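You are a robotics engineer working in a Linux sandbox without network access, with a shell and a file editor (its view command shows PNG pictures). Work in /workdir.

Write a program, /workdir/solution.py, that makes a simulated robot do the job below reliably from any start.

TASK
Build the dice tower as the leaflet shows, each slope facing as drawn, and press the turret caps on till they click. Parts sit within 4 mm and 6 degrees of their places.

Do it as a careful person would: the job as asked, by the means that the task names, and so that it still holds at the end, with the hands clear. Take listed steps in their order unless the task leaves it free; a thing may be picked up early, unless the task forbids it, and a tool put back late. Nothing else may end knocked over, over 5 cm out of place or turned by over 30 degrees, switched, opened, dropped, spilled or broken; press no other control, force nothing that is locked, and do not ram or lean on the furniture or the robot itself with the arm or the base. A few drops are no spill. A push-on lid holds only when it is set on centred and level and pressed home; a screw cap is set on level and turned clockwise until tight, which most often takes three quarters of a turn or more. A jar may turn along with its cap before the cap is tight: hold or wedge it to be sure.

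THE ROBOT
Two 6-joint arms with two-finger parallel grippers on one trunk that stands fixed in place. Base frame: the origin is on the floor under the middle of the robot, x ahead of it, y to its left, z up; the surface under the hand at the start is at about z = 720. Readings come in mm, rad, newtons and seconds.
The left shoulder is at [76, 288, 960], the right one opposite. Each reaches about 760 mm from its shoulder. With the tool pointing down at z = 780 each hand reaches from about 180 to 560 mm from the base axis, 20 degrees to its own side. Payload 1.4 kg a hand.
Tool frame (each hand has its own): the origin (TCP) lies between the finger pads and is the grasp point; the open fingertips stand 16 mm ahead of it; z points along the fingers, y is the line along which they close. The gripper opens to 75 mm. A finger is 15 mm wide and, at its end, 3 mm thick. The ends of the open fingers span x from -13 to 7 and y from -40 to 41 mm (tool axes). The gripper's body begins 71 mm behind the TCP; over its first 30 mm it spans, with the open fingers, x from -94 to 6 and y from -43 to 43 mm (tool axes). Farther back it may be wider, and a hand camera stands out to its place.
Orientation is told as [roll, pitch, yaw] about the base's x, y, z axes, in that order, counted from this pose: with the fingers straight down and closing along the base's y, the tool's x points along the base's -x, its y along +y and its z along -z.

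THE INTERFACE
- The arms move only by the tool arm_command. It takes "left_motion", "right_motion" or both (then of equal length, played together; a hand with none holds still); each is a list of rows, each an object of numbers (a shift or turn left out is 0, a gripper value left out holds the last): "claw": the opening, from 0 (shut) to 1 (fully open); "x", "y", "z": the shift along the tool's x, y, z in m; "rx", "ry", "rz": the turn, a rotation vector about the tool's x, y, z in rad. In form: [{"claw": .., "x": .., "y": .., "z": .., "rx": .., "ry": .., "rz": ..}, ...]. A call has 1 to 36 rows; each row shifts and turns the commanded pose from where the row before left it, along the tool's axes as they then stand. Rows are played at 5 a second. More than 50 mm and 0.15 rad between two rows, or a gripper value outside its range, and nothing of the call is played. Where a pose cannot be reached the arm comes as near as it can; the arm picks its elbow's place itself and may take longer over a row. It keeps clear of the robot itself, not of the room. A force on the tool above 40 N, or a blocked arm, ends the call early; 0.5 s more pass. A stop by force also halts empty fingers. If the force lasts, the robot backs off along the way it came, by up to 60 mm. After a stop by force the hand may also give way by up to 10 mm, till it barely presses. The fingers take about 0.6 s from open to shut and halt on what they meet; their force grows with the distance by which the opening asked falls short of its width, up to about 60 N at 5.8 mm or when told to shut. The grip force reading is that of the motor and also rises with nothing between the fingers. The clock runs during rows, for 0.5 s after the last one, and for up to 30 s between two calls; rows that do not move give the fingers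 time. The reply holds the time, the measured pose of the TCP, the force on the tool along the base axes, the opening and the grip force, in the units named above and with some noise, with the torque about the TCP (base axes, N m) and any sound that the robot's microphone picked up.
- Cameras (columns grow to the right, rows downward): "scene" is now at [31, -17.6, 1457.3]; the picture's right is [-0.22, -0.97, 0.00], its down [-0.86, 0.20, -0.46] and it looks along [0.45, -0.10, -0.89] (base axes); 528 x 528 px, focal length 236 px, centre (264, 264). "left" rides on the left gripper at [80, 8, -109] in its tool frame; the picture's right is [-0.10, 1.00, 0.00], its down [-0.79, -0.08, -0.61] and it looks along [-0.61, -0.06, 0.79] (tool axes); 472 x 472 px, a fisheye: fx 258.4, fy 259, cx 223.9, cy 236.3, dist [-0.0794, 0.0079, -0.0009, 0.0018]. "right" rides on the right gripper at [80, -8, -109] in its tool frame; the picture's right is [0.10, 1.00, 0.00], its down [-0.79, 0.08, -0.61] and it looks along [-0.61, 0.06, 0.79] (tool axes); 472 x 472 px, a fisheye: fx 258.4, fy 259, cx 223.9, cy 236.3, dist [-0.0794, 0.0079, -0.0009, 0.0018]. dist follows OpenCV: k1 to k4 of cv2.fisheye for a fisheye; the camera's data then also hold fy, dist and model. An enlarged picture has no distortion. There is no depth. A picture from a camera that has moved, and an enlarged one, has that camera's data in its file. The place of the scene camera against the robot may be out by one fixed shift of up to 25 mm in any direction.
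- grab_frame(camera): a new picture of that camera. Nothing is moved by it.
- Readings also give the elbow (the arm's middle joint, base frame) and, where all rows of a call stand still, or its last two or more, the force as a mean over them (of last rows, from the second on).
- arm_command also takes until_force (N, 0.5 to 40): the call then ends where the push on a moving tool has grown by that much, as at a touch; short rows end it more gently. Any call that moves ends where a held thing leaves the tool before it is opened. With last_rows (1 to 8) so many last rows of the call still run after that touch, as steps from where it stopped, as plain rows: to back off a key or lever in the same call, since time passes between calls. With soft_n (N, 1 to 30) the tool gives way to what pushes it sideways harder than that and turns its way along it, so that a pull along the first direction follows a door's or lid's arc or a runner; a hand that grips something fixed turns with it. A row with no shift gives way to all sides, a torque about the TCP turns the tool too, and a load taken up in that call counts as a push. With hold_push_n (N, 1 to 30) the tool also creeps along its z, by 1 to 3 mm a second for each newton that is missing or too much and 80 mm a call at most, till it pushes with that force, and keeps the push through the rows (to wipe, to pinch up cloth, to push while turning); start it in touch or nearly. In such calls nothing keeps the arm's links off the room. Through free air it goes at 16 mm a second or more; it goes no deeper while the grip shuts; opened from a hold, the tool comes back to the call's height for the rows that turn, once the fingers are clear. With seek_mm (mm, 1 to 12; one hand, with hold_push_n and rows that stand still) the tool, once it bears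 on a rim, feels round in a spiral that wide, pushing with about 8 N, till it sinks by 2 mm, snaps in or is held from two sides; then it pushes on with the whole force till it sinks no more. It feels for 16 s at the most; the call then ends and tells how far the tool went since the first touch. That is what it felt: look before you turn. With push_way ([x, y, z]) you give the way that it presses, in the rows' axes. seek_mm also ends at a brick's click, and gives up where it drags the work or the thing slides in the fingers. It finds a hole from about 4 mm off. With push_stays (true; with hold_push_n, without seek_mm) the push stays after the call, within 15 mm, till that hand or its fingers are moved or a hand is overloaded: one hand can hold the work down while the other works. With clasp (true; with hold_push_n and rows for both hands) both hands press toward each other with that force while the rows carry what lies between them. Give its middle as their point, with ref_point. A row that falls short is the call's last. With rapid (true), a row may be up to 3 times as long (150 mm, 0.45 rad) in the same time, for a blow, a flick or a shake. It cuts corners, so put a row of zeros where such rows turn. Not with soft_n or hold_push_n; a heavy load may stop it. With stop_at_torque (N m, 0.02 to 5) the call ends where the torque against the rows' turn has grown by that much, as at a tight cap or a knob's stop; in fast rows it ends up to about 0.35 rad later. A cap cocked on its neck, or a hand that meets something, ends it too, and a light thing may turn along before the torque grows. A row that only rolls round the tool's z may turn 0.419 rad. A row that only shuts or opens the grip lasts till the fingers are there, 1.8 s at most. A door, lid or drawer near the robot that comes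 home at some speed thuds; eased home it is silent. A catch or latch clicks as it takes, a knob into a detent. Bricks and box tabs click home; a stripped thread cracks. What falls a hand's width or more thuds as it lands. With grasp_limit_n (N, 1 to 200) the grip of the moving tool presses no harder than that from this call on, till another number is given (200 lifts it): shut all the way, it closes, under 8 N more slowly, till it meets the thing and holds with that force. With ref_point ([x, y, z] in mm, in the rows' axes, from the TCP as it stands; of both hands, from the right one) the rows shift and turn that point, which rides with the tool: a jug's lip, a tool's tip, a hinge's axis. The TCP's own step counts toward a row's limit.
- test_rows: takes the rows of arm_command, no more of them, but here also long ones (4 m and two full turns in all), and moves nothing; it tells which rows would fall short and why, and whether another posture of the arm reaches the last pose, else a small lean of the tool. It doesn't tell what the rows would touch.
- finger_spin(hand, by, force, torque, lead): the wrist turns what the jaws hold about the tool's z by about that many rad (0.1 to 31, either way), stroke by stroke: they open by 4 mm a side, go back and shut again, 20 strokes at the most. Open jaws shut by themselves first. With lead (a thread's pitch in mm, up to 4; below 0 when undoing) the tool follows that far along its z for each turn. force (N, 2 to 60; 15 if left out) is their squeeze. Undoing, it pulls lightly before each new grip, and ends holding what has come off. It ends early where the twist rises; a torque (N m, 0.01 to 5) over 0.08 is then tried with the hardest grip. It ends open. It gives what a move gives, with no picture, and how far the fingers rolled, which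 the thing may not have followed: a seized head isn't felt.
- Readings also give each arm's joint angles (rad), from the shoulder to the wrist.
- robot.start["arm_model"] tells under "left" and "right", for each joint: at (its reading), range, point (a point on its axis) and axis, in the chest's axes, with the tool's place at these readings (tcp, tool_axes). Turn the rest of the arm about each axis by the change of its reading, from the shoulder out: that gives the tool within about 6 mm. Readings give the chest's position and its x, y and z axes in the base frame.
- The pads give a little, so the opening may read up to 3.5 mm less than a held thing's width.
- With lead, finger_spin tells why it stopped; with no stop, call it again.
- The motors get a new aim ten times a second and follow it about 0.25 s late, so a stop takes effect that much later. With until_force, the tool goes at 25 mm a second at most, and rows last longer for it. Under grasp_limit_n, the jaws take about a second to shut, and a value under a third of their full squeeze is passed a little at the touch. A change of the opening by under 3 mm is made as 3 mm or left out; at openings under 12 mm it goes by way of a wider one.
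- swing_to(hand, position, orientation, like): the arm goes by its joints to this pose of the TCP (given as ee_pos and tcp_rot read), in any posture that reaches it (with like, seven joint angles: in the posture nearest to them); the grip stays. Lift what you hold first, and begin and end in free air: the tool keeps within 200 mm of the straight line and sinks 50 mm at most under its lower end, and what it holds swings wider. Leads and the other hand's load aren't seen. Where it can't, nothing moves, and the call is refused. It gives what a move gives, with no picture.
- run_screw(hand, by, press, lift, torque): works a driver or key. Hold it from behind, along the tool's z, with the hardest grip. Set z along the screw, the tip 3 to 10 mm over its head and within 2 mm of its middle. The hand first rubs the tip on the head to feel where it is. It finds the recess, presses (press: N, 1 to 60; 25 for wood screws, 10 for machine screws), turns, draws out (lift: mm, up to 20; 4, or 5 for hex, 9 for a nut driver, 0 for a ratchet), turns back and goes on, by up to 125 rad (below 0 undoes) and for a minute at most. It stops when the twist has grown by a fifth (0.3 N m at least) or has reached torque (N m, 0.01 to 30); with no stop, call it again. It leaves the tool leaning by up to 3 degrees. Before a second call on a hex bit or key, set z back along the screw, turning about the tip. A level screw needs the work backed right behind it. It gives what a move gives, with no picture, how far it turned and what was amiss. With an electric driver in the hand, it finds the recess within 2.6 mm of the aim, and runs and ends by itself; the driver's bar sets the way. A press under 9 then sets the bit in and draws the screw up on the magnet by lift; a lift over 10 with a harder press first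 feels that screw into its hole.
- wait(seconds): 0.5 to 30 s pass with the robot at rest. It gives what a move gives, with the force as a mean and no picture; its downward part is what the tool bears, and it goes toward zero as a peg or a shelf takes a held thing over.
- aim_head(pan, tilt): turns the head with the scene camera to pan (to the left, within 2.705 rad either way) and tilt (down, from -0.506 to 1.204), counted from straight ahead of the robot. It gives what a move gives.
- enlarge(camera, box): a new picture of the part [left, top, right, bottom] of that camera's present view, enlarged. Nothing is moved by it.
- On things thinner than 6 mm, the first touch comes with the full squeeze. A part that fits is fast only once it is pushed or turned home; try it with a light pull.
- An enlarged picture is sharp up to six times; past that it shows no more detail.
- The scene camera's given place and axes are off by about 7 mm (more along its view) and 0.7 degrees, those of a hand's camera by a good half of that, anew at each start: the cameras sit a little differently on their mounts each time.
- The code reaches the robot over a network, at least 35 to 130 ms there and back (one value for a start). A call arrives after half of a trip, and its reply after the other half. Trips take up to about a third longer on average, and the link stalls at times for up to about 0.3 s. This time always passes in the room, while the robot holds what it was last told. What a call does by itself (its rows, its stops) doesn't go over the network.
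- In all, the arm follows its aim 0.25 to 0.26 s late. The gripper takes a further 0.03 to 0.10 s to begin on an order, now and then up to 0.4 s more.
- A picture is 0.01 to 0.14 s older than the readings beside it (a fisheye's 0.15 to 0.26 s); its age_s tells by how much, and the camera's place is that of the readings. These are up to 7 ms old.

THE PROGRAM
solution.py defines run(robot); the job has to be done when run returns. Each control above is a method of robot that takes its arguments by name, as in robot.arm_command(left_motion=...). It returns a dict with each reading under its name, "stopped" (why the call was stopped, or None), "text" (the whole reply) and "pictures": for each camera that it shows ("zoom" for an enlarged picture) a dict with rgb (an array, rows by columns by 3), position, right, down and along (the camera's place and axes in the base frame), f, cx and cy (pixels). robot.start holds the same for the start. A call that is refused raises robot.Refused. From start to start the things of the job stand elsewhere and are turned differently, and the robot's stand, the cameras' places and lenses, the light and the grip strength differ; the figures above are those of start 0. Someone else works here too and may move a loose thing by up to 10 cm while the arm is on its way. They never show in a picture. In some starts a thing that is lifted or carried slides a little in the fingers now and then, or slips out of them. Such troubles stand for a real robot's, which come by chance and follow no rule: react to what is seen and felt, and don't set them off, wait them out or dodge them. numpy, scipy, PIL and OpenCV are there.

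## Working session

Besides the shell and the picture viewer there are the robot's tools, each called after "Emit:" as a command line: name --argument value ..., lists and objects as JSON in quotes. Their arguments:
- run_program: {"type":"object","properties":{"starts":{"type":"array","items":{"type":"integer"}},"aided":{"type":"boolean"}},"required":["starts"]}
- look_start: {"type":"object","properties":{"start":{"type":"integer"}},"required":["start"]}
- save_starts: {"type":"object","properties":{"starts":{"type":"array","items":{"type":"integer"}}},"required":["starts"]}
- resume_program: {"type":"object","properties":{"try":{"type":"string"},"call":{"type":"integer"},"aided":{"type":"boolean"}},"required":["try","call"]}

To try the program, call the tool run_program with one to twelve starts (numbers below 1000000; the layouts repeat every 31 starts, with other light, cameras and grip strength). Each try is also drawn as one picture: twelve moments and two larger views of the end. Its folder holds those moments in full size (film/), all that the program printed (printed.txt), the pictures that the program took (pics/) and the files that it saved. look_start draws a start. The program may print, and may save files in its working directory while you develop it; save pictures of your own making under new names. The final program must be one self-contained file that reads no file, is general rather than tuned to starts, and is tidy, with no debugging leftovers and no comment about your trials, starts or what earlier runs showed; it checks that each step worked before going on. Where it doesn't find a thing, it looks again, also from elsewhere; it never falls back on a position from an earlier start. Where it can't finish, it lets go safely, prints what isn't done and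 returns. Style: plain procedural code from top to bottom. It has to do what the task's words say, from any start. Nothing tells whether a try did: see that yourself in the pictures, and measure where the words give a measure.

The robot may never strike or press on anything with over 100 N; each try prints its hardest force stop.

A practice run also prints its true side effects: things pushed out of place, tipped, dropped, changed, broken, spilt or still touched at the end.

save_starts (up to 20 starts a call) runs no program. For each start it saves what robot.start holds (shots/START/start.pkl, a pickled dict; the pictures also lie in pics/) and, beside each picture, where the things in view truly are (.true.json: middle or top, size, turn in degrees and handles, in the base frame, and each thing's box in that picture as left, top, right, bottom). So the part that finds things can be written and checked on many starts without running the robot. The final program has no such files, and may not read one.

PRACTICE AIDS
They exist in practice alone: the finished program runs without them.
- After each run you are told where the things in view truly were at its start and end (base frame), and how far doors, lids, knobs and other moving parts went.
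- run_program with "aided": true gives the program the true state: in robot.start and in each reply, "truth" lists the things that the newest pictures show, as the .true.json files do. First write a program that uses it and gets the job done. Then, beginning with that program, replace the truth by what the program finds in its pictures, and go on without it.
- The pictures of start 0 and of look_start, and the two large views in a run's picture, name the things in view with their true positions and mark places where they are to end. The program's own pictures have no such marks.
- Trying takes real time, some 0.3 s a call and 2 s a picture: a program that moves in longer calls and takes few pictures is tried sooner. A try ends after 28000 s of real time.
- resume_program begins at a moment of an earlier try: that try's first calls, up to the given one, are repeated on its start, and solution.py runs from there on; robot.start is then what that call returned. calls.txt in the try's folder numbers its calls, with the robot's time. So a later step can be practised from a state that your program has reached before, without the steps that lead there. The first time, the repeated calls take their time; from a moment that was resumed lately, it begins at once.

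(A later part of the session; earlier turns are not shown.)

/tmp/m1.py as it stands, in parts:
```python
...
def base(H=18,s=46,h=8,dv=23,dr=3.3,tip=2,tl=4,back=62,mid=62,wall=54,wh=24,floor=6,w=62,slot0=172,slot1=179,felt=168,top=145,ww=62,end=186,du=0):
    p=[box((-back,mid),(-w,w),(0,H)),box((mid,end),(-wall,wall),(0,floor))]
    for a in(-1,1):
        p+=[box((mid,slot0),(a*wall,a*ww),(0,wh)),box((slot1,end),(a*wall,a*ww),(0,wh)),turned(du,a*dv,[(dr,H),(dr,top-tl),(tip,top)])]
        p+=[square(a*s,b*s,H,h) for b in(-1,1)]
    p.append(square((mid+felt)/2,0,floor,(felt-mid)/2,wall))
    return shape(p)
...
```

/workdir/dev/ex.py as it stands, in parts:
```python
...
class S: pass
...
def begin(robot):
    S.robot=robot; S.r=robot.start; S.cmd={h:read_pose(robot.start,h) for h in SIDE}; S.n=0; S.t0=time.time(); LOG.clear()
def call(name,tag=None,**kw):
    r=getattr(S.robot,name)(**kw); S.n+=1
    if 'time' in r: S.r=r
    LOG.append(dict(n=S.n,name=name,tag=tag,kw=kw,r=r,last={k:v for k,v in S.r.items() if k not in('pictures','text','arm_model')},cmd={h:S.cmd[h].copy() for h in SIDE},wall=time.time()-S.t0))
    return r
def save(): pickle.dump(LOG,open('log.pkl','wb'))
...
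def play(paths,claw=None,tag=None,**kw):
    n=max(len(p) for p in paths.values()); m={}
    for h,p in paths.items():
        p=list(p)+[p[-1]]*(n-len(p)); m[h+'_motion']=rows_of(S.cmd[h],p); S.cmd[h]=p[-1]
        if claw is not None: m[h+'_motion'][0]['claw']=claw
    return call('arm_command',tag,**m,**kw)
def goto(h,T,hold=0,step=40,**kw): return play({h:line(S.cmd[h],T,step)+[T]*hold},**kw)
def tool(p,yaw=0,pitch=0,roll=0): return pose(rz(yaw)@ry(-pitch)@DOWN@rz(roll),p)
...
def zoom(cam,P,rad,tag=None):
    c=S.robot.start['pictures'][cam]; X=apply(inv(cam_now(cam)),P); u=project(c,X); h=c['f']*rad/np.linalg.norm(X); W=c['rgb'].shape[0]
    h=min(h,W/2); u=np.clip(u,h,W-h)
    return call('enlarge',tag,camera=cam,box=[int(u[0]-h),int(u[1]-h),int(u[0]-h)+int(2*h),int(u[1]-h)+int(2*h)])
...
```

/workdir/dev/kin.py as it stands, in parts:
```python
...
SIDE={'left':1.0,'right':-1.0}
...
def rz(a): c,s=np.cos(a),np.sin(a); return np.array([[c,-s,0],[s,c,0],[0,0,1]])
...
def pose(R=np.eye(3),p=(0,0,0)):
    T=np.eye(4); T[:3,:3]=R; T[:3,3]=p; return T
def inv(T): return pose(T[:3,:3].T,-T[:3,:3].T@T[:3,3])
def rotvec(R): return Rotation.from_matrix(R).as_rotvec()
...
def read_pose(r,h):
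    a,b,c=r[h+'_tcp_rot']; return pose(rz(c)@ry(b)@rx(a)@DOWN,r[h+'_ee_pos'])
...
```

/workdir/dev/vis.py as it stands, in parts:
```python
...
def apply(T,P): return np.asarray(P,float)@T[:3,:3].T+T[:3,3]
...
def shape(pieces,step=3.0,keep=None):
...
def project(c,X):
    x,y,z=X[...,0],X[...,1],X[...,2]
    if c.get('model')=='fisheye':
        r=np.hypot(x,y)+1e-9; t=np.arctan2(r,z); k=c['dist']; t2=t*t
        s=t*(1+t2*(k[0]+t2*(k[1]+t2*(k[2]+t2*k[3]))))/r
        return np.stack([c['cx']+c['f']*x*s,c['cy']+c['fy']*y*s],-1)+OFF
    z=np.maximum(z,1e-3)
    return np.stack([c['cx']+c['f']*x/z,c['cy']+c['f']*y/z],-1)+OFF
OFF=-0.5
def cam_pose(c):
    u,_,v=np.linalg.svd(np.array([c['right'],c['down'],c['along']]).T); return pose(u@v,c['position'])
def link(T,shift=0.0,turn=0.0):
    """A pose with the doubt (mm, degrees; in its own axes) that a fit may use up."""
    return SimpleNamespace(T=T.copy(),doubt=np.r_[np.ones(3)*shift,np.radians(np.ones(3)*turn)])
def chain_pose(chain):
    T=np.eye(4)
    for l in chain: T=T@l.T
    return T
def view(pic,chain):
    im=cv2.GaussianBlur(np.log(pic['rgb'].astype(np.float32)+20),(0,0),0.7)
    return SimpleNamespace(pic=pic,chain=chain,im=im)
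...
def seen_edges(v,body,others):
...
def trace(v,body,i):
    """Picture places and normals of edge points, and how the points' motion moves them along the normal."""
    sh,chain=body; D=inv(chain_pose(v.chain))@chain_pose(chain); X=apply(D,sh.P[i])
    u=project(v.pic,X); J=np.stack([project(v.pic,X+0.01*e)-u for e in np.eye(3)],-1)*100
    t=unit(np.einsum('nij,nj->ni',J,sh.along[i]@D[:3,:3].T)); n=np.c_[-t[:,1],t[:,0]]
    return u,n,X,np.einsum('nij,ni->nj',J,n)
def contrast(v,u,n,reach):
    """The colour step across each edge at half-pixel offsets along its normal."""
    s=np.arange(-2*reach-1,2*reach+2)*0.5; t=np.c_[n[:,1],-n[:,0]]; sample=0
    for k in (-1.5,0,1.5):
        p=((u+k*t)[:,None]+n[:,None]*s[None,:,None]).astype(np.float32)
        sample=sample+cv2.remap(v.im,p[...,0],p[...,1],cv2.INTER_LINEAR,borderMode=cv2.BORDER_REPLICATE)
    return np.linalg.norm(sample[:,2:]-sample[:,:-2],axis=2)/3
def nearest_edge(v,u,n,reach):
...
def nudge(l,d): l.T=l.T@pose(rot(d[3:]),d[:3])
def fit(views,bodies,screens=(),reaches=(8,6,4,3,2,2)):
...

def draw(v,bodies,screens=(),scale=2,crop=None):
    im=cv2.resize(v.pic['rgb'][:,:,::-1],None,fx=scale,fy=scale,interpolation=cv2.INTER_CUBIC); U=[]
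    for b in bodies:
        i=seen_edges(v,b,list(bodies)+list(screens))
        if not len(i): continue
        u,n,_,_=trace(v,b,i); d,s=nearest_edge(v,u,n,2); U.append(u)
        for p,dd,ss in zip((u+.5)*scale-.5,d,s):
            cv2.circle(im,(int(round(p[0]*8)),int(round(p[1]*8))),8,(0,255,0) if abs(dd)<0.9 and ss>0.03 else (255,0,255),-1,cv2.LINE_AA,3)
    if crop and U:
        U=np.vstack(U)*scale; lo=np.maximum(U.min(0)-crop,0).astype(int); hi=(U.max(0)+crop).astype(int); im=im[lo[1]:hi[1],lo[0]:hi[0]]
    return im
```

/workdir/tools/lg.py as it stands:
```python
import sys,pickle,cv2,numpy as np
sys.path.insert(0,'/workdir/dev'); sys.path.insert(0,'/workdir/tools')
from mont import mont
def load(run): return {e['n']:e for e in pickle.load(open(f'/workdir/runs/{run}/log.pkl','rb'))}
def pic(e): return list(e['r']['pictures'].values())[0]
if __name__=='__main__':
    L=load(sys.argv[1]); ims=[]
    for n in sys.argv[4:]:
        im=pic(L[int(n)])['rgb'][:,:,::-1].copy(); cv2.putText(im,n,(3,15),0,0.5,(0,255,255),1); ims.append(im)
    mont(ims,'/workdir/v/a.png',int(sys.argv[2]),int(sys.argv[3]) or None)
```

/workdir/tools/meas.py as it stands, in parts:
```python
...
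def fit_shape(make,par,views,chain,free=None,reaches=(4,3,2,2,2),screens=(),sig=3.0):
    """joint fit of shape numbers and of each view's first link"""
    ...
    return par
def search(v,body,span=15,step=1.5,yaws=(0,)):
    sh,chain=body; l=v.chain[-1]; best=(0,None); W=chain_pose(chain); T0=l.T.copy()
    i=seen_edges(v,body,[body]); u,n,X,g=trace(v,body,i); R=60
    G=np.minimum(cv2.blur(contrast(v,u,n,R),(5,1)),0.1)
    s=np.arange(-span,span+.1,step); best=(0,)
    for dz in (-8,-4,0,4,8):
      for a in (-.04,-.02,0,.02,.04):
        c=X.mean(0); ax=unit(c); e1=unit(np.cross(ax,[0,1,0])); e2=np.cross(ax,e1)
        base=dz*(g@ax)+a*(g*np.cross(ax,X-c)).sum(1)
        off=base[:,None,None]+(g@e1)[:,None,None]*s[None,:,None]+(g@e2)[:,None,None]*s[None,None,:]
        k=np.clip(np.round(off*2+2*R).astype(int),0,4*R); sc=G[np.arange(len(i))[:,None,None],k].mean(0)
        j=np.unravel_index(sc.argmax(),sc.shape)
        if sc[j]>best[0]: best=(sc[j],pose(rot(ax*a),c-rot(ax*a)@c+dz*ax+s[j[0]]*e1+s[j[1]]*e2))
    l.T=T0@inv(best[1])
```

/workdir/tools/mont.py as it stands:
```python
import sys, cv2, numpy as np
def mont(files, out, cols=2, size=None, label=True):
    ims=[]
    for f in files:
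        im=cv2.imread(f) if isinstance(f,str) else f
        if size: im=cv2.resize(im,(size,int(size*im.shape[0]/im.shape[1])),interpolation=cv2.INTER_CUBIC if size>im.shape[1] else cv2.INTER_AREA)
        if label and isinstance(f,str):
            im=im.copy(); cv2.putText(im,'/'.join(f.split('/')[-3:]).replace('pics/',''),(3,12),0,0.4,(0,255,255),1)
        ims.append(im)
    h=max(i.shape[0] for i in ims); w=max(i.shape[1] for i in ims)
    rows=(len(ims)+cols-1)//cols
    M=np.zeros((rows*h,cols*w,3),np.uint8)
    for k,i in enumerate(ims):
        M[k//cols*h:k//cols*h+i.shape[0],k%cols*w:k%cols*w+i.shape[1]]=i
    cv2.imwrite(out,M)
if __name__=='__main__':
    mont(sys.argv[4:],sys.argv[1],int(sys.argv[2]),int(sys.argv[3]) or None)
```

Emit:
run_program --starts '[3,4,6]' --aided true

```text
start 3: the program ran to its end; ended at 90 s after 87 calls; force stops 0; side effects: none; picture: runs/008_start3/film.png
truly, at the start (base frame, mm): dice tower base middle [431.0, -51.0, 792.0], turned 171.0 degrees; dice ramp middle [489.0, 98.0, 742.0], turned 140.0 degrees; dice chute middle [418.0, 221.0, 750.0], turned 60.0 degrees; dice chute middle [250.0, 351.0, 750.0], turned -113.0 degrees; corner post middle [250.0, -245.0, 814.0], turned -96.0 degrees; corner post middle [243.0, -310.0, 813.0], turned -96.0 degrees; corner post middle [238.0, -364.0, 813.0], turned -96.0 degrees; corner post middle [233.0, -419.0, 813.0], turned -96.0 degrees; wall panel middle [428.0, -272.0, 794.0], turned -6.0 degrees; wall panel middle [417.0, -382.0, 794.0], turned -6.0 degrees; gate panel middle [412.0, -437.0, 794.0], turned -6.0 degrees; window panel middle [423.0, -327.0, 794.0], turned -6.0 degrees; tower crown middle [511.0, 455.0, 738.0], turned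 30.0 degrees; end fence middle [310.0, -301.0, 745.0], turned -96.0 degrees; turret cap middle [360.0, 73.0, 731.0], turned 127.0 degrees; turret cap middle [375.0, 337.0, 743.0], turned -90.0 degrees
truly, at the end (base frame, mm): dice tower base middle [431.0, -51.0, 792.0], turned 171.0 degrees; dice ramp middle [489.0, 98.0, 742.0], turned 140.0 degrees; dice chute middle [418.0, 221.0, 750.0], turned 60.0 degrees; dice chute middle [250.0, 351.0, 750.0], turned -113.0 degrees; corner post middle [250.0, -245.0, 814.0], turned -96.0 degrees; corner post middle [243.0, -310.0, 813.0], turned -96.0 degrees; corner post middle [238.0, -364.0, 813.0], turned -96.0 degrees; corner post middle [233.0, -419.0, 813.0], turned -96.0 degrees; wall panel middle [428.0, -272.0, 794.0], turned -6.0 degrees; wall panel middle [417.0, -382.0, 794.0], turned -6.0 degrees; gate panel middle [412.0, -437.0, 794.0], turned -6.0 degrees; window panel middle [423.0, -327.0, 794.0], turned -6.0 degrees; tower crown middle [511.0, 455.0, 738.0], turned 30.0 degrees; end fence middle [310.0, -301.0, 745.0], turned -96.0 degrees; turret cap middle [360.0, 73.0, 731.0], turned 127.0 degrees; turret cap middle [375.0, 337.0, 743.0], turned -90.0 degrees

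start 4: the program ran to its end; ended at 85 s after 87 calls; force stops 0; side effects: none; picture: runs/008_start4/film.png
truly, at the start (base frame, mm): dice tower base middle [434.0, -51.0, 792.0], turned -158.0 degrees; dice ramp middle [248.0, 14.0, 742.0], turned 90.0 degrees; dice chute middle [236.0, 390.0, 750.0], turned 147.0 degrees; dice chute middle [536.0, 117.0, 742.0], turned -56.0 degrees; corner post middle [254.0, -259.0, 813.0], turned -93.0 degrees; corner post middle [251.0, -314.0, 813.0], turned -93.0 degrees; corner post middle [248.0, -369.0, 813.0], turned -93.0 degrees; corner post middle [245.0, -424.0, 813.0], turned -93.0 degrees; wall panel middle [434.0, -270.0, 794.0], turned -3.0 degrees; wall panel middle [427.0, -379.0, 794.0], turned -3.0 degrees; gate panel middle [424.0, -434.0, 794.0], turned -3.0 degrees; window panel middle [431.0, -325.0, 794.0], turned -3.0 degrees; tower crown middle [288.0, 184.0, 741.0], turned -83.0 degrees; end fence middle [317.0, -303.0, 745.0], turned -93.0 degrees; turret cap middle [434.0, 109.0, 731.0], turned 99.0 degrees; turret cap middle [364.0, 324.0, 743.0], turned -93.0 degrees
truly, at the end (base frame, mm): dice tower base middle [434.0, -51.0, 792.0], turned -158.0 degrees; dice ramp middle [248.0, 14.0, 742.0], turned 90.0 degrees; dice chute middle [236.0, 390.0, 750.0], turned 147.0 degrees; dice chute middle [536.0, 117.0, 742.0], turned -56.0 degrees; corner post middle [254.0, -259.0, 813.0], turned -93.0 degrees; corner post middle [251.0, -314.0, 813.0], turned -93.0 degrees; corner post middle [248.0, -369.0, 813.0], turned -93.0 degrees; corner post middle [245.0, -424.0, 813.0], turned -93.0 degrees; wall panel middle [434.0, -270.0, 794.0], turned -3.0 degrees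; wall panel middle [427.0, -379.0, 794.0], turned -3.0 degrees; gate panel middle [424.0, -434.0, 794.0], turned -3.0 degrees; window panel middle [431.0, -325.0, 794.0], turned -3.0 degrees; tower crown middle [288.0, 184.0, 741.0], turned -83.0 degrees; end fence middle [317.0, -303.0, 745.0], turned -93.0 degrees; turret cap middle [434.0, 109.0, 731.0], turned 99.0 degrees; turret cap middle [364.0, 324.0, 743.0], turned -93.0 degrees

start 6: the program ran to its end; ended at 100 s after 87 calls; force stops 0; side effects: none; picture: runs/008_start6/film.png
truly, at the start (base frame, mm): dice tower base middle [492.0, -99.0, 792.0], turned -91.0 degrees; dice ramp middle [436.0, 371.0, 750.0], turned 132.0 degrees; dice chute middle [435.0, 173.0, 750.0], turned 96.0 degrees; dice chute middle [354.0, -160.0, 742.0], turned 0.0 degrees; corner post middle [312.0, -303.0, 813.0], turned -93.0 degrees; corner post middle [309.0, -357.0, 813.0], turned -93.0 degrees; corner post middle [307.0, -412.0, 813.0], turned -93.0 degrees; corner post middle [304.0, -467.0, 813.0], turned -93.0 degrees; wall panel middle [492.0, -312.0, 794.0], turned -3.0 degrees; wall panel middle [486.0, -422.0, 794.0], turned -3.0 degrees; gate panel middle [484.0, -477.0, 794.0], turned -3.0 degrees; window panel middle [489.0, -367.0, 794.0], turned -3.0 degrees; tower crown middle [562.0, 186.0, 741.0], turned -159.0 degrees; end fence middle [375.0, -346.0, 745.0], turned -93.0 degrees; turret cap middle [341.0, 407.0, 731.0], turned 101.0 degrees; turret cap middle [411.0, 245.0, 739.0], turned 79.0 degrees
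truly, at the end (base frame, mm): dice tower base middle [492.0, -99.0, 792.0], turned -91.0 degrees; dice ramp middle [436.0, 371.0, 750.0], turned 132.0 degrees; dice chute middle [435.0, 173.0, 750.0], turned 96.0 degrees; dice chute middle [354.0, -160.0, 742.0], turned 0.0 degrees; corner post middle [312.0, -303.0, 813.0], turned -93.0 degrees; corner post middle [309.0, -357.0, 813.0], turned -93.0 degrees; corner post middle [307.0, -412.0, 813.0], turned -93.0 degrees; corner post middle [304.0, -467.0, 813.0], turned -93.0 degrees; wall panel middle [492.0, -312.0, 794.0], turned -3.0 degrees; wall panel middle [486.0, -422.0, 794.0], turned -3.0 degrees; gate panel middle [484.0, -477.0, 794.0], turned -3.0 degrees; window panel middle [489.0, -367.0, 794.0], turned -3.0 degrees; tower crown middle [562.0, 186.0, 741.0], turned -159.0 degrees; end fence middle [375.0, -346.0, 745.0], turned -93.0 degrees; turret cap middle [341.0, 407.0, 731.0], turned 101.0 degrees; turret cap middle [411.0, 245.0, 739.0], turned 79.0 degrees
```

```bash
cd /workdir; python3 - <<'EOF'
s=open('dev/vis.py').read()
s=s.replace('''def draw(v,''','''def edge_distances(v):
    """For each of eight directions, the distance of every pixel from an edge that runs that way."""
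    if not hasattr(v,'far'):
        im=cv2.GaussianBlur(v.im,(0,0),0.7); gx,gy=cv2.Sobel(im,cv2.CV_32F,1,0)/8,cv2.Sobel(im,cv2.CV_32F,0,1)/8
        xx,xy,yy=(gx*gx).sum(2),(gx*gy).sum(2),(gy*gy).sum(2)
        way=0.5*np.arctan2(2*xy,xx-yy); size=np.sqrt(xx+yy)*1000
        edge=cv2.Canny((size*np.cos(way)).astype(np.int16),(size*np.sin(way)).astype(np.int16),25,45,L2gradient=True)>0
        rows,cols=np.nonzero(edge); way=way[rows,cols]; v.far=[]
        for k in range(8):
            near=np.cos(2*(way-k*np.pi/8))>0.8; free=np.ones(edge.shape,np.uint8); free[rows[near],cols[near]]=0
            v.far.append(np.minimum(cv2.distanceTransform(free,cv2.DIST_L2,3)*4,255).astype(np.uint8))
        v.far=np.array(v.far)
    return v.far
def search(views,bodies,l,screens=(),count=3000,rounds=6):
    """Moves the link, within its doubt, to where the most model edges lie on picture edges."""
    rng=np.random.default_rng(0); U=[];M=[];K=[];owner=[]
    for n,v in enumerate(views):
        for b in bodies:
            sign,chain=(1,b[1]) if any(l is m for m in b[1]) else (-1,v.chain)
            if sign==1 and any(l is m for m in v.chain): continue
            F=chain_pose(chain[:[m is l for m in chain].index(True)+1]); i=seen_edges(v,b,list(bodies)+list(screens))
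            if not len(i): continue
            u,normal,X,_=trace(v,b,i); D=inv(chain_pose(v.chain))@F; Y=apply(inv(D),X)
            moves=[np.broadcast_to(e,Y.shape) for e in np.eye(3)]+[np.cross(e,Y) for e in np.eye(3)]
            M.append(np.stack([project(v.pic,apply(D,Y+sign*1e-4*m))-u for m in moves],-1)*1e4)
            U.append(u); K.append(np.round(np.arctan2(normal[:,1],normal[:,0])*8/np.pi).astype(int)%8); owner.append(np.full(len(i),n))
    if not U: return 0.0
    U,M,K,owner=map(np.concatenate,(U,M,K,owner)); i=rng.permutation(len(U))[:220]; U,M,K,owner=U[i],(M[i]*l.doubt).astype(np.float32),K[i],owner[i]
    def score(x,width):
        total=0
        for n,v in enumerate(views):
            far=edge_distances(v); i=owner==n
            if i.any():
                p=np.clip((M[i].reshape(-1,6)@x.T.astype(np.float32)).reshape(i.sum(),2,-1)+(U[i]+0.5)[:,:,None].astype(np.float32),0,far.shape[1]-1).astype(np.int32)
                worth=(1/(1+(np.arange(256)/4/width)**2)).astype(np.float32)
                total=total+worth[far[K[i,None],p[:,1],p[:,0]]].sum(0)
        return total/len(U)-0.004*(x*x).sum(1)
    gain=np.einsum('nij,nik->jk',M,M)/len(M); spread=np.sqrt(np.trace(gain))
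    x=rng.normal(size=(count,6)); x[0]=0
    for width in np.geomspace(max(spread/5,2),1.2,rounds):
        s=score(x,width); best=x[np.argsort(-s)[:count//30]]
        jitter=np.linalg.cholesky(np.linalg.inv(gain/(0.6*width)**2+np.eye(6)*6))
        x=np.vstack([best,np.repeat(best,14,0)+rng.normal(size=(len(best)*14,6))@jitter.T])
    s=score(x,1.2); nudge(l,x[s.argmax()]*l.doubt)
    return s.max()

def draw(v,''')
open('dev/vis.py','w').write(s)
s=open('tools/meas.py').read()
s=s[:s.index('def search(')]
open('tools/meas.py','w').write(s)
EOF
cat > /tmp/m2.py <<'EOF'
import sys,time; sys.path.insert(0,'/tmp')
from m1 import *
from kin import *
par.update(H=18,s=45,h=9,dv=23.5,dr=3.4,tip=2.2,tl=2,wall=53,floor=4,felt=170,top=143)
sh=base(**par); V=[]; out=[]
for run,b in (('008_start3',(431,-51,171)),('008_start4',(434,-51,-158)),('008_start6',(492,-99,-91))):
    L=load(run); W=pose(rz(np.radians(b[2])),[b[0],b[1],720])@pose(p=[-62,0,0]); B=link(np.eye(4))
    for n,e in L.items():
        if e['name'] not in('grab_frame','enlarge'): continue
        c=pic(e); C=cam_pose(c); t0=time.time()
        M=pose(C[:3,:3],apply(W,[40,0,30])) # pivot at the base
        a=link(inv(W)@M,10,2.5); v=view(c,[a,link(inv(M)@C)])
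        s1=search([v],[(sh,[B])],a); q,cnt=fit([v],[(sh,[B])],reaches=(5,4,3,3,2,2))
        v.chain=[link(chain_pose(v.chain),1,1)]; v.e=e; v.run=run; v.W=W; v.q=q[0]; del v.far; V.append(v)
        out.append('%d:%.2f'%(n,q[0]))
    print(' '.join(out),time.time()-t0); out=[]
G=[v for v in V if v.q>0.5 and v.e['name']=='enlarge']
free=[k for k in par if k not in('w',)]
par=fit_shape(base,par,G,[B],free,reaches=(5,4,4,3,3,2,2)); sh=base(**par)
for v in V: v.q=fit([v],[(sh,[B])],reaches=(3,2,2))[0][0]
pickle.dump([(v.run,v.e['n'],v.e['name'],v.e['kw'],v.e['last'],v.e['cmd'],cam_pose(v.pic),v.W@chain_pose(v.chain),v.q,v.W) for v in V],open('/tmp/cal.pkl','wb'))
mont([cv2.resize(draw(v,[(sh,[B])]),(760,760),interpolation=cv2.INTER_AREA) for v in (G[2],G[8],G[-12],G[-1])],'v/a.png',2)
EOF
python3 /tmp/m2.py | cut -c1-600
```

```text
3:0.65 4:0.62 5:0.68 7:0.79 8:0.60 10:0.81 12:0.77 13:0.84 15:0.86 17:0.80 18:0.70 20:0.89 22:0.84 23:0.74 25:0.80 27:0.85 28:0.77 30:0.83 32:0.82 33:0.83 35:0.86 37:0.80 38:0.64 40:0.83 42:0.84 43:0.80 45:0.88 48:0.80 49:0.79 51:0.81 53:0.77 54:0.83 56:0.86 58:0.84 59:0.81 61:0.80 63:0.82 64:0.75 66:0.85 68:0.79 69:0.83 71:0.85 73:0.85 74:0.88 76:0.79 78:0.78 79:0.82 81:0.85 83:0.84 84:0.85 86:0.83 0.11464166641235352
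3:0.76 4:0.65 5:0.79 7:0.72 8:0.72 10:0.76 12:0.76 13:0.79 15:0.75 17:0.71 18:0.72 20:0.77 22:0.77 23:0.75 25:0.80 27:0.78 28:0.75 30:0.77 32:0.80 33:0.76 35:0.76 37:0.75 38:0.78 40:0.77 42:0.76 43:0.74 45:0.79 48:0.83 49:0.74 51:0.77 53:0.73 54:0.79 56:0.79 58:0.82 59:0.78 61:0.83 63:0.77 64:0.82 66:0.81 68:0.78 69:0.83 71:0.81 73:0.74 74:0.79 76:0.73 78:0.82 79:0.78 81:0.81 83:0.76 84:0.78 86:0.82 0.13802242279052734
3:0.65 4:0.57 5:0.64 7:0.83 8:0.77 10:0.84 12:0.85 13:0.85 15:0.82 17:0.83 18:0.80 20:0.85 22:0.79 23:0.81 25:0.79 27:0.84 28:0.68 30:0.83 32:0.82 33:0.80 35:0.82 37:0.84 38:0.83 40:0.80 42:0.84 43:0.83 45:0.82 48:0.78 49:0.76 51:0.75 53:0.81 54:0.88 56:0.82 58:0.74 59:0.74 61:0.78 63:0.80 64:0.82 66:0.77 68:0.83 69:0.84 71:0.79 73:0.77 74:0.81 76:0.74 78:0.83 79:0.72 81:0.82 83:0.77 84:0.80 86:0.85 0.10857963562011719
H=20.00(0.05) s=44.99(0.02) h=9.06(0.01) dv=23.51(0.01) dr=3.14(0.01) tip=1.37(0.03) tl=3.31(0.09) back=61.82(0.03) mid=62.06(0.03) wall=51.95(0.02) wh=26.70(0.06) floor=6.28(0.06) slot0=170.84(0.06) slot1=178.14(0.06) felt=170.10(0.05) top=143.09(0.08) ww=62.02(0.02) end=185.89(0.05) du=-0.17(0.03)
[[0.27, 0.91], [0.26, 0.9], [0.37, 0.7], [0.35, 0.77], [0.21, 0.91], [0.3, 0.83], [0.31, 0.87], [0.24, 0.86], [0.24, 0.94], [0.26, 0.87], [0.23, 0.88], [0.25, 0.91], [0.22, 0.9], [0.22, 0.92], [0.22, 0.95], [0.24, 0.91], [0.25, 0.94], [0.29, 0.85], [0.26, 0.89], [0.29, 0.93], [0.3, 0.91], [0.31, 0.9], [0.33, 0.89], [0.38, 0.83], [0.33, 0.84], [0.36, 0.82], [0.37, 0.78], [0.34, 0.84], [0.32, 0.89], [0.33, 0.83], [0.26, 0.91], [0.22, 0.91], [0.27, 0.85], [0.26, 0.9], [0.26, 0.91], [0.2, 0.94], [0.25, 0.89], [0.22, 0.94], [0.27, 0.92], [0.32, 0.85], [0.37, 0.76], [0.31, 0.86], [0.25, 0.88], [0.24
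```

View /workdir/v/a.png

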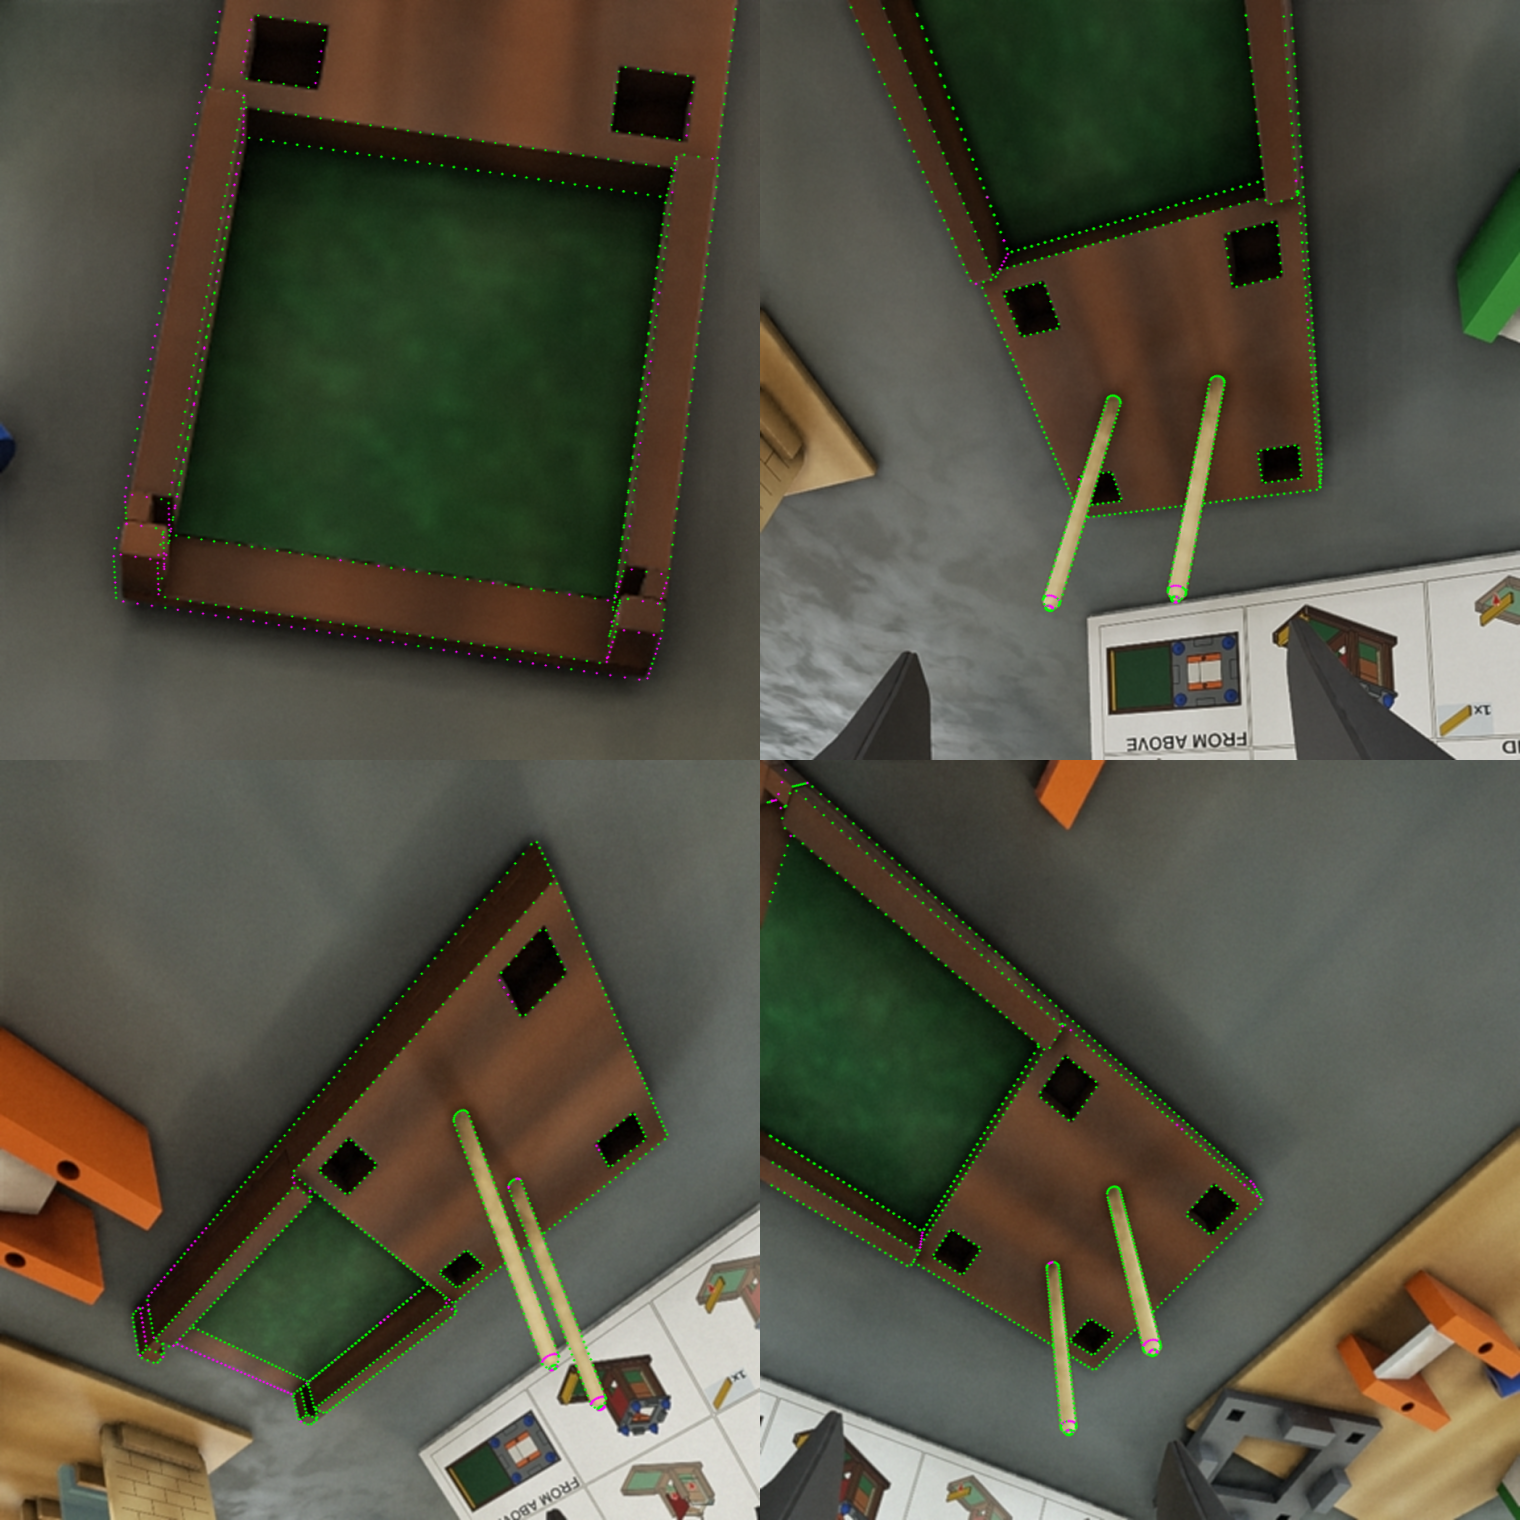

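```bash
cd /workdir; cat > /tmp/c1.py <<'EOF'
import sys; sys.path.insert(0,'/workdir/tools')
from meas import *
D=pickle.load(open('/tmp/cal.pkl','rb'))
def err(A,B):
    return np.r_[B[:3,3]-A[:3,3],np.degrees(rotvec(B[:3,:3]@A[:3,:3].T))]
for run in ('008_start3','008_start4','008_start6'):
  print(run)
  for d in D:
    if d[0]==run and d[3]['camera']=='scene': print(' scene',err(d[6],d[7]).round(1))
  for h in SIDE:
    R=[d for d in D if d[0]==run and d[3]['camera']==h and d[2]=='grab_frame']
    Z=[(d,[r for r in R if r[1]==d[1]-1][0]) for d in D if d[0]==run and d[3]['camera']==h and d[2]=='enlarge']
    M=inv(read_pose(R[0][4],h))@R[0][6]
    E=np.array([err(d[6]@inv(M),d[7]@inv(M)) for d in R]); print(h,'tcp err mean',E.mean(0).round(1),'sd',E.std(0).round(1))
    E=np.array([err(inv(a[4+3])@a[7],inv(a[7])@b[7]) for a,b in Z]); print('   zoom-vs-raw mean',E.mean(0).round(2),'sd',E.std(0).round(2))
    Q=np.array([ik(h,d[6]@inv(M)) for d in R]); QC=np.array([ik(h,d[5][h]) for d in R])
    def model(x,k,mode):
        q=Q[k]; T,P,A=fk(h,q,full=True); dq=x[:6].copy()
        if mode>=1:
            masses=[(0.7,(P[1]+P[2])/2,2),(0.7,(P[2]+P[3])/2,3),(0.4,P[4],4),(0.8,apply(T,[-35,0,-100]),6)]
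            tau=np.array([sum(m*9.81*np.cross(c-P[j],[0,0,-1])@A[j]/1000 for m,c,n in masses if j<n) for j in range(6)])
            dq=dq+x[15:21]*tau
        if mode>=2: dq=dq+x[21:27]*np.sign(QC[k]-q)
        return pose(rz(x[14]),[0,0,0])@pose(p=[x[12],x[13],0])@fk(h,q+dq)@pose(rot(x[9:12]),x[6:9])@M
    for mode in (0,1,2):
        def f(x):
            r=[err(model(x,k,mode)@inv(M),d[7]@inv(M))*[1,1,1,4,4,4] for k,d in enumerate(R)]
            return np.r_[np.ravel(r),x[:6]/0.1,x[6:9]/10,x[9:12]/0.1,x[12:14]/5,x[14]/0.01,x[15:]/0.05]
        s=least_squares(f,np.zeros(27),loss='soft_l1'); x=s.x; r=f(x)[:6*len(R)].reshape(-1,6)/[1,1,1,4,4,4]
        print('  ',mode,'sd',r.std(0).round(2),'off',(x[:6]*1000).round(0),'mount',x[6:9].round(1),np.degrees(x[9:12]).round(1),'flex',(x[15:21]*1000).round(1) if mode else '',(x[21:]*1000).round(1) if mode>1 else '')
EOF
python3 /tmp/c1.py
```

```text
008_start3
 scene [-7.3  8.2 -0.6 -0.  -0.2  0.1]
 scene [-8.6  8.4 -1.  -0.1 -0.3  0.1]
 scene [-12.2   8.  -11.6  -0.1  -0.8   0.1]
left tcp err mean [  0.4 -11.4   1.   -2.   -2.2   0.4] sd [3.2 4.  1.8 0.5 0.5 0.3]
   zoom-vs-raw mean [ 0.64  1.26 -1.16  0.04 -0.12 -0.06] sd [0.53 1.26 0.73 0.16 0.16 0.15]
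   0 sd [1.08 0.99 0.5  0.18 0.25 0.28] off [-10.   4.   9. -59. -10.  -5.] mount [-6.4 -0.3  1.1] [ 0.3 -0.4 -0.2] flex  
   1 sd [1.06 0.91 0.45 0.21 0.19 0.22] off [-11. -20.  -4. -58. -10.  -6.] mount [-6.2 -0.4  3.4] [ 0.2 -0.4 -0.2] flex [ 0.   1.8  5.1  3.7 48.2 -9.6] 
   2 sd [0.79 0.85 0.44 0.17 0.15 0.09] off [-10. -20. -14. -50. -10.  -5.] mount [-6.5 -0.5  4.2] [ 0.3 -0.4 -0.2] flex [  0.    2.1   6.1  -6.5  35.2 -12.5] [-2.2 -1.1 -1.  -2.4 -2.4 -2.9]
right tcp err mean [-0.  -1.3 -7.3  0.8  0.3  1.2] sd [2.  1.  0.9 0.3 0.6 0.3]
   zoom-vs-raw mean [ 0.07  0.63 -0.72  0.    0.08 -0.01] sd [0.54 1.41 0.49 0.21 0.16 0.1 ]
   0 sd [0.84 0.63 0.77 0.2  0.21 0.24] off [-21.  -1.  25. -27. -29. -19.] mount [ 1.4 -0.6  1.6] [-0.  0. -1.] flex  
   1 sd [0.81 0.61 0.77 0.17 0.14 0.24] off [-21. -15.  36. -27. -30. -19.] mount [ 1.4 -0.7  1.2] [ 0.  -0.  -0.9] flex [-0.   1.1 -0.1 -7.1  0.6 42.1] 
   2 sd [0.58 0.51 0.63 0.15 0.15 0.1 ] off [-21. -11.   9. -26. -30. -19.] mount [ 0.9 -0.9  0. ] [ 0.1 -0.  -0.9] flex [ -0.    1.3   5.8 -17.2  -3.2  11.2] [-2.3 -1.5 -0.3 -0.8 -1.6 -3. ]
008_start4
 scene [ 17.    9.  -11.6   0.4  -0.1   0.3]
 scene [ 16.2   9.8 -11.5   0.3  -0.2   0.2]
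 scene [ 19.   10.7 -11.9   0.2   0.    0.3]
left tcp err mean [ 2.5  6.3 -6.5  3.1  0.7 -0.9] sd [1.7 1.4 2.5 0.6 0.3 0.4]
   zoom-vs-raw mean [ 0.32  0.13 -1.48 -0.07 -0.1  -0.05] sd [0.94 1.68 0.51 0.28 0.15 0.13]
   0 sd [1.3  1.29 2.45 0.33 0.36 0.39] off [ 13.  15.  12.  17. -20.  16.] mount [-0.7 -0.6 -5.8] [0.3 0.1 1.1] flex  
   1 sd [1.33 1.23 2.36 0.36 0.3  0.37] off [ 12.  15.  99.  10. -21.  16.] mount [-0.5 -0.5 -4.5] [0.3 0.  1.1] flex [  0.   -0.5 -20.2  21.4  23.6  -2.7] 
   2 sd [1.1  1.03 2.33 0.26 0.3  0.2 ] off [ 11.  17.  46.  17. -23.  17.] mount [-0.3 -0.4 -4.1] [0.4 0.2 1.1] flex [  0.    0.3 -10.4   9.8  11.4  -0.2] [-2.2 -2.   1.1 -1.5 -2.3 -5.4]
right tcp err mean [-0.9  6.  -0.5  0.9 -1.6  1. ] sd [1.8 1.8 2.2 0.5 0.3 0.3]
   zoom-vs-raw mean [-0.11  2.55  0.01  0.34  0.07  0.03] sd [1.61 1.7  0.71 0.29 0.29 0.11]
   0 sd [0.93 0.8  0.7  0.26 0.24 0.28] off [  8.   8.  12. -61.  -4.  -7.] mount [-0.2  0.1 -3.5] [ 0.1  0.6 -0.4] flex  
   1 sd [0.93 0.77 0.6  0.23 0.24 0.29] off [ 10. -12.  39. -60.  -3.  -6.] mount [-0.  -0.2 -2.2] [ 0.1  0.5 -0.3] flex [ 0.   1.6 -4.7  7.4 16.5 24.7] 
   2 sd [0.99 0.76 0.57 0.19 0.22 0.16] off [  9. -13.  26. -58.  -3.  -6.] mount [-0.  -0.4 -2.3] [ 0.1  0.5 -0.3] flex [ 0.   1.9 -1.6  0.9 -1.6  4.2] [-0.9 -0.7 -0.2 -1.4 -1.9 -4.1]
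008_start6
 scene [ -4.4  19.2 -12.1  -0.4   0.3  -0.1]
 scene [ -3.9  18.3 -12.1  -0.4   0.3  -0.1]
 scene [-1.7 20.6 -5.8 -0.5  0.7 -0.1]
left tcp err mean [-5.4  4.9 -1.4 -1.6  0.5  2. ] sd [1.9 2.4 2.5 0.5 0.6 0.4]
   zoom-vs-raw mean [-0.09 -0.37 -1.01 -0.2  -0.    0.04] sd [0.86 1.34 0.31 0.28 0.15 0.19]
   0 sd [1.24 1.02 1.75 0.27 0.44 0.43] off [  5.  10.  16. -29.  15. -17.] mount [ 2.6  0.4 -9.1] [-0.4 -0.5 -1.1] flex  
   1 sd [1.26 0.92 1.51 0.28 0.43 0.38] off [  5.  19. -69. -17.  15. -17.] mount [ 2.8  0.3 -8.5] [-0.4 -0.4 -1. ] flex [ -0.   -0.9  18.2 -17.5  12.   85. ] 
   2 sd [1.23 0.69 1.42 0.28 0.41 0.27] off [  5.  34. -91. -17.  16. -17.] mount [  2.1   0.2 -10.7] [-0.4 -0.4 -1. ] flex [  0.   -1.4  21.1 -21.1  -6.5   3.3] [-2.3 -0.3 -0.5 -1.1 -3.5 -5.3]
right tcp err mean [-6.1 -1.9 -1.1 -0.4  0.3 -1. ] sd [1.6 3.9 1.3 0.5 0.3 0.4]
   zoom-vs-raw mean [-0.38  0.19 -0.81 -0.05  0.1  -0.01] sd [0.89 1.68 0.96 0.28 0.14 0.1 ]
   0 sd [0.77 0.82 0.69 0.26 0.23 0.3 ] off [  5.  -5.  28. -21.  17.  16.] mount [ 4.5  2.4 -6.2] [-0.5  0.4  0.3] flex  
   1 sd [0.79 0.82 0.72 0.23 0.22 0.27] off [  6. -10.  29. -21.  16.  17.] mount [ 4.4  2.3 -6.8] [-0.4  0.3  0.4] flex [  0.    0.5   1.2  -8.1 -10.   60.7] 
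   2 sd [0.69 0.62 0.54 0.2  0.14 0.13] off [  6. -17.   3. -18.  17.  16.] mount [ 3.7  1.9 -6.9] [-0.4  0.2  0.5] flex [  0.    1.8   7.1 -12.5 -13.2   5.1] [-2.2 -3.2 -1.7 -1.8 -2.5 -3.3]
```

```bash
cd /workdir; python3 - <<'EOF'
s=open('dev/vis.py').read()
s=s.replace("im=cv2.GaussianBlur(np.log(pic['rgb'].astype(np.float32)+20),(0,0),0.7)","im=cv2.GaussianBlur(pic['rgb'].astype(np.float32)**GAM*255**(1-GAM),(0,0),0.7)")
s=s.replace("OFF=-0.5","OFF=-0.5\nGAM=1.0")
s=s.replace("return np.linalg.norm(sample[:,2:]-sample[:,:-2],axis=2)/3","level=cv2.blur(sample[:,1:-1],(13,1),borderType=cv2.BORDER_REPLICATE)+60\n    return np.linalg.norm((sample[:,2:]-sample[:,:-2])/level,axis=2)")
s=s.replace("im=cv2.GaussianBlur(v.im,(0,0),0.7); gx","im=cv2.GaussianBlur(np.log(v.im+20),(0,0),0.7); gx")
s=s.replace("level=cv2.blur(sample[:,1:-1],(13,1),borderType=cv2.BORDER_REPLICATE)+60","level=sample.mean(1,keepdims=True)+60")
open('dev/vis.py','w').write(s)
EOF
cat > /tmp/m3.py <<'EOF'
import sys,time; sys.path.insert(0,'/tmp')
from m1 import *
from kin import *
par.update(H=20,s=45,h=9,dv=23.5,dr=3.0,tip=1.3,tl=3.3,wall=52,floor=6,felt=170,top=143,wh=26.5,slot0=171,slot1=178)
D=pickle.load(open('/tmp/cal.pkl','rb')); Ls={r:load(r) for r in set(d[0] for d in D)}; B=link(np.eye(4))
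def err(A,B):
    return np.r_[B[:3,3]-A[:3,3],np.degrees(rotvec(B[:3,:3]@A[:3,:3].T))]
for gam in (0.5,1.0,1.6):
    vis.GAM=gam; V=[]
    for d in D:
        v=view(pic(Ls[d[0]][d[1]]),[link(inv(d[9])@d[7],5,2)]); v.d=d; V.append(v)
    G=[v for v in V if v.d[2]=='enlarge' and v.d[3]['camera']!='scene']
    import io,contextlib
    with contextlib.redirect_stdout(io.StringIO()) as f: p=fit_shape(base,par,G,[B],[k for k in par if k not in('s',)],reaches=(3,3,2,2))
    print(gam,' '.join('%s=%.2f'%kv for kv in p.items())); sh=base(**p)
    for v in V: v.q=fit([v],[(sh,[B])],reaches=(3,2,2,2))[0][0]; v.rms=fit.rms
    print('rms zoom',np.mean([v.rms for v in G]).round(3),'raw',np.mean([v.rms for v in V if v.d[2]!='enlarge']).round(3))
    E=np.array([err(np.eye(4),inv(V[k-1].chain[0].T)@v.chain[0].T) for k,v in enumerate(V) if any(v is g for g in G)]); print(E.mean(0),E.std(0))
    print(np.array([err(v.d[6],v.d[9]@v.chain[0].T) for v in V if v.d[3]['camera']=='scene']).round(1)[:,:3].tolist())
    if gam==1.0: pickle.dump([v.d[:7]+(v.d[9]@v.chain[0].T,v.q,v.d[9]) for v in V],open('/tmp/cal2.pkl','wb'))
EOF
python3 /tmp/m3.py
```

```text
0.5 H=20.11 s=45.00 h=9.00 dv=23.51 dr=3.13 tip=1.19 tl=4.08 back=61.84 mid=62.08 wall=51.93 wh=26.76 floor=6.35 w=61.99 slot0=170.74 slot1=177.81 felt=170.05 top=142.85 ww=61.99 end=185.88 du=-0.18
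rms zoom 0.203 raw 0.225
[-0.091 -0.606  1.104  0.032  0.001  0.005] [0.67  1.04  0.448 0.156 0.166 0.122]
[[-8.7, 8.4, -1.9], [-9.7, 8.7, -2.2], [-12.8, 7.5, -12.3], [15.2, 8.8, -13.3], [14.5, 9.9, -12.9], [18.5, 9.5, -12.2], [-4.5, 19.4, -12.9], [-4.9, 18.8, -13.7], [-3.4, 18.8, -10.0]]
1.0 H=20.14 s=45.00 h=9.18 dv=23.52 dr=3.08 tip=1.29 tl=3.92 back=61.87 mid=61.99 wall=52.03 wh=26.80 floor=6.36 w=61.97 slot0=170.72 slot1=177.91 felt=170.15 top=142.77 ww=62.00 end=185.93 du=-0.18
rms zoom 0.195 raw 0.209
[-0.015 -0.48   0.894  0.028 -0.015 -0.001] [0.587 1.025 0.439 0.152 0.148 0.118]
[[-8.3, 8.3, -1.2], [-9.5, 8.6, -1.9], [-13.6, 7.3, -11.9], [15.4, 9.2, -12.6], [14.8, 10.0, -12.4], [17.9, 10.4, -12.0], [-4.6, 19.1, -12.5], [-4.7, 18.7, -13.2], [-3.7, 17.9, -10.1]]
1.6 H=20.14 s=45.00 h=9.33 dv=23.52 dr=3.01 tip=1.34 tl=3.85 back=61.90 mid=61.92 wall=52.12 wh=26.81 floor=6.49 w=61.97 slot0=170.66 slot1=178.00 felt=170.24 top=142.74 ww=62.00 end=185.95 du=-0.17
rms zoom 0.187 raw 0.211
[ 0.074 -0.326  0.75   0.034 -0.032 -0.004] [0.637 1.083 0.465 0.164 0.147 0.121]
[[-7.9, 8.3, -0.7], [-9.3, 8.5, -1.5], [-14.2, 7.5, -11.5], [15.4, 9.5, -12.3], [15.1, 10.1, -12.1], [18.0, 12.0, -11.8], [-4.7, 18.8, -12.2], [-4.7, 18.8, -13.0], [-4.3, 17.6, -10.5]]
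```

```bash
cd /workdir; sed -i 's/^GAM=1.0/GAM=1.5/' dev/vis.py; cat > solution.py <<'EOF'
import sys; sys.path.insert(0,'/workdir/dev')
from ex import *
def run(robot):
    begin(robot)
    goto('left',tool([300,330,850],0,0),hold=1); goto('right',tool([380,-330,960],0,0),hold=1)
    for claw in (1,0.6,0.25,0):
        play({h:[S.cmd[h]]*5 for h in SIDE},claw=claw)
        play({'right':[S.cmd['right']]*5},claw=claw)
        for h in SIDE:
            call('enlarge','fing',camera=h,box=[110,150,350,390]); print(S.n,h,S.r[h+'_finger_gap'])
    goto('left',tool([380,150,930],0,0),claw=0.5)
    goto('right',tool([380,-100,1000],1.57,0.9))
    goto('right',tool([380,20,1030],1.57,1.2)@pose(rz(0)),hold=2,claw=1)
    for yaw in (0,-1.57,-0.8):
        goto('left',tool([380,200,900],yaw,0),hold=3)
        zoom('right',[380,200,950],110,'side'); print(S.n)
        zoom('scene',[380,200,950],110,'side')
    save()
EOF
```

```text
(no output)
```

Emit:
run_program --starts '[11]'

```text
start 11: the program ran to its end; ended at 34 s after 30 calls; force stops 0; side effects: none; picture: runs/009_start11/film.png
truly, at the start (base frame, mm): dice tower base middle [550.0, -40.0, 792.0], turned -16.0 degrees; dice ramp middle [348.0, 59.0, 742.0], turned 57.0 degrees; dice chute middle [340.0, 443.0, 747.0], turned 70.0 degrees; dice chute middle [368.0, 343.0, 750.0], turned -115.0 degrees; corner post middle [363.0, -229.0, 813.0], turned -101.0 degrees; corner post middle [352.0, -283.0, 813.0], turned -101.0 degrees; corner post middle [342.0, -337.0, 813.0], turned -101.0 degrees; corner post middle [331.0, -391.0, 813.0], turned -101.0 degrees; wall panel middle [540.0, -264.0, 794.0], turned -11.0 degrees; wall panel middle [518.0, -372.0, 794.0], turned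 -11.0 degrees; gate panel middle [508.0, -426.0, 794.0], turned -11.0 degrees; window panel middle [529.0, -318.0, 794.0], turned -11.0 degrees; tower crown middle [491.0, 176.0, 741.0], turned 79.0 degrees; end fence middle [419.0, -281.0, 745.0], turned -101.0 degrees; turret cap middle [636.0, 506.0, 731.0], turned 117.0 degrees; turret cap middle [479.0, 321.0, 739.0], turned 136.0 degrees
truly, at the end (base frame, mm): dice tower base middle [550.0, -40.0, 792.0], turned -16.0 degrees; dice ramp middle [348.0, 59.0, 742.0], turned 57.0 degrees; dice chute middle [340.0, 443.0, 747.0], turned 70.0 degrees; dice chute middle [368.0, 343.0, 750.0], turned -115.0 degrees; corner post middle [363.0, -229.0, 813.0], turned -101.0 degrees; corner post middle [352.0, -283.0, 813.0], turned -101.0 degrees; corner post middle [342.0, -337.0, 813.0], turned -101.0 degrees; corner post middle [331.0, -391.0, 813.0], turned -101.0 degrees; wall panel middle [540.0, -264.0, 794.0], turned -11.0 degrees; wall panel middle [518.0, -372.0, 794.0], turned -11.0 degrees; gate panel middle [508.0, -426.0, 794.0], turned -11.0 degrees; window panel middle [529.0, -318.0, 794.0], turned -11.0 degrees; tower crown middle [491.0, 176.0, 741.0], turned 79.0 degrees; end fence middle [419.0, -281.0, 745.0], turned -101.0 degrees; turret cap middle [636.0, 506.0, 731.0], turned 117.0 degrees; turret cap middle [479.0, 321.0, 739.0], turned 136.0 degrees
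5 left 74.9
6 right 74.9
9 left 44.8
10 right 44.8
13 left 19.0
14 right 19.0
17 left 0.0
18 right 0.0
23
26
29
```

```bash
cd /workdir; python3 tools/lg.py 009_start11 3 560 5 9 17 23 26 29
```

```text
(no output)
```

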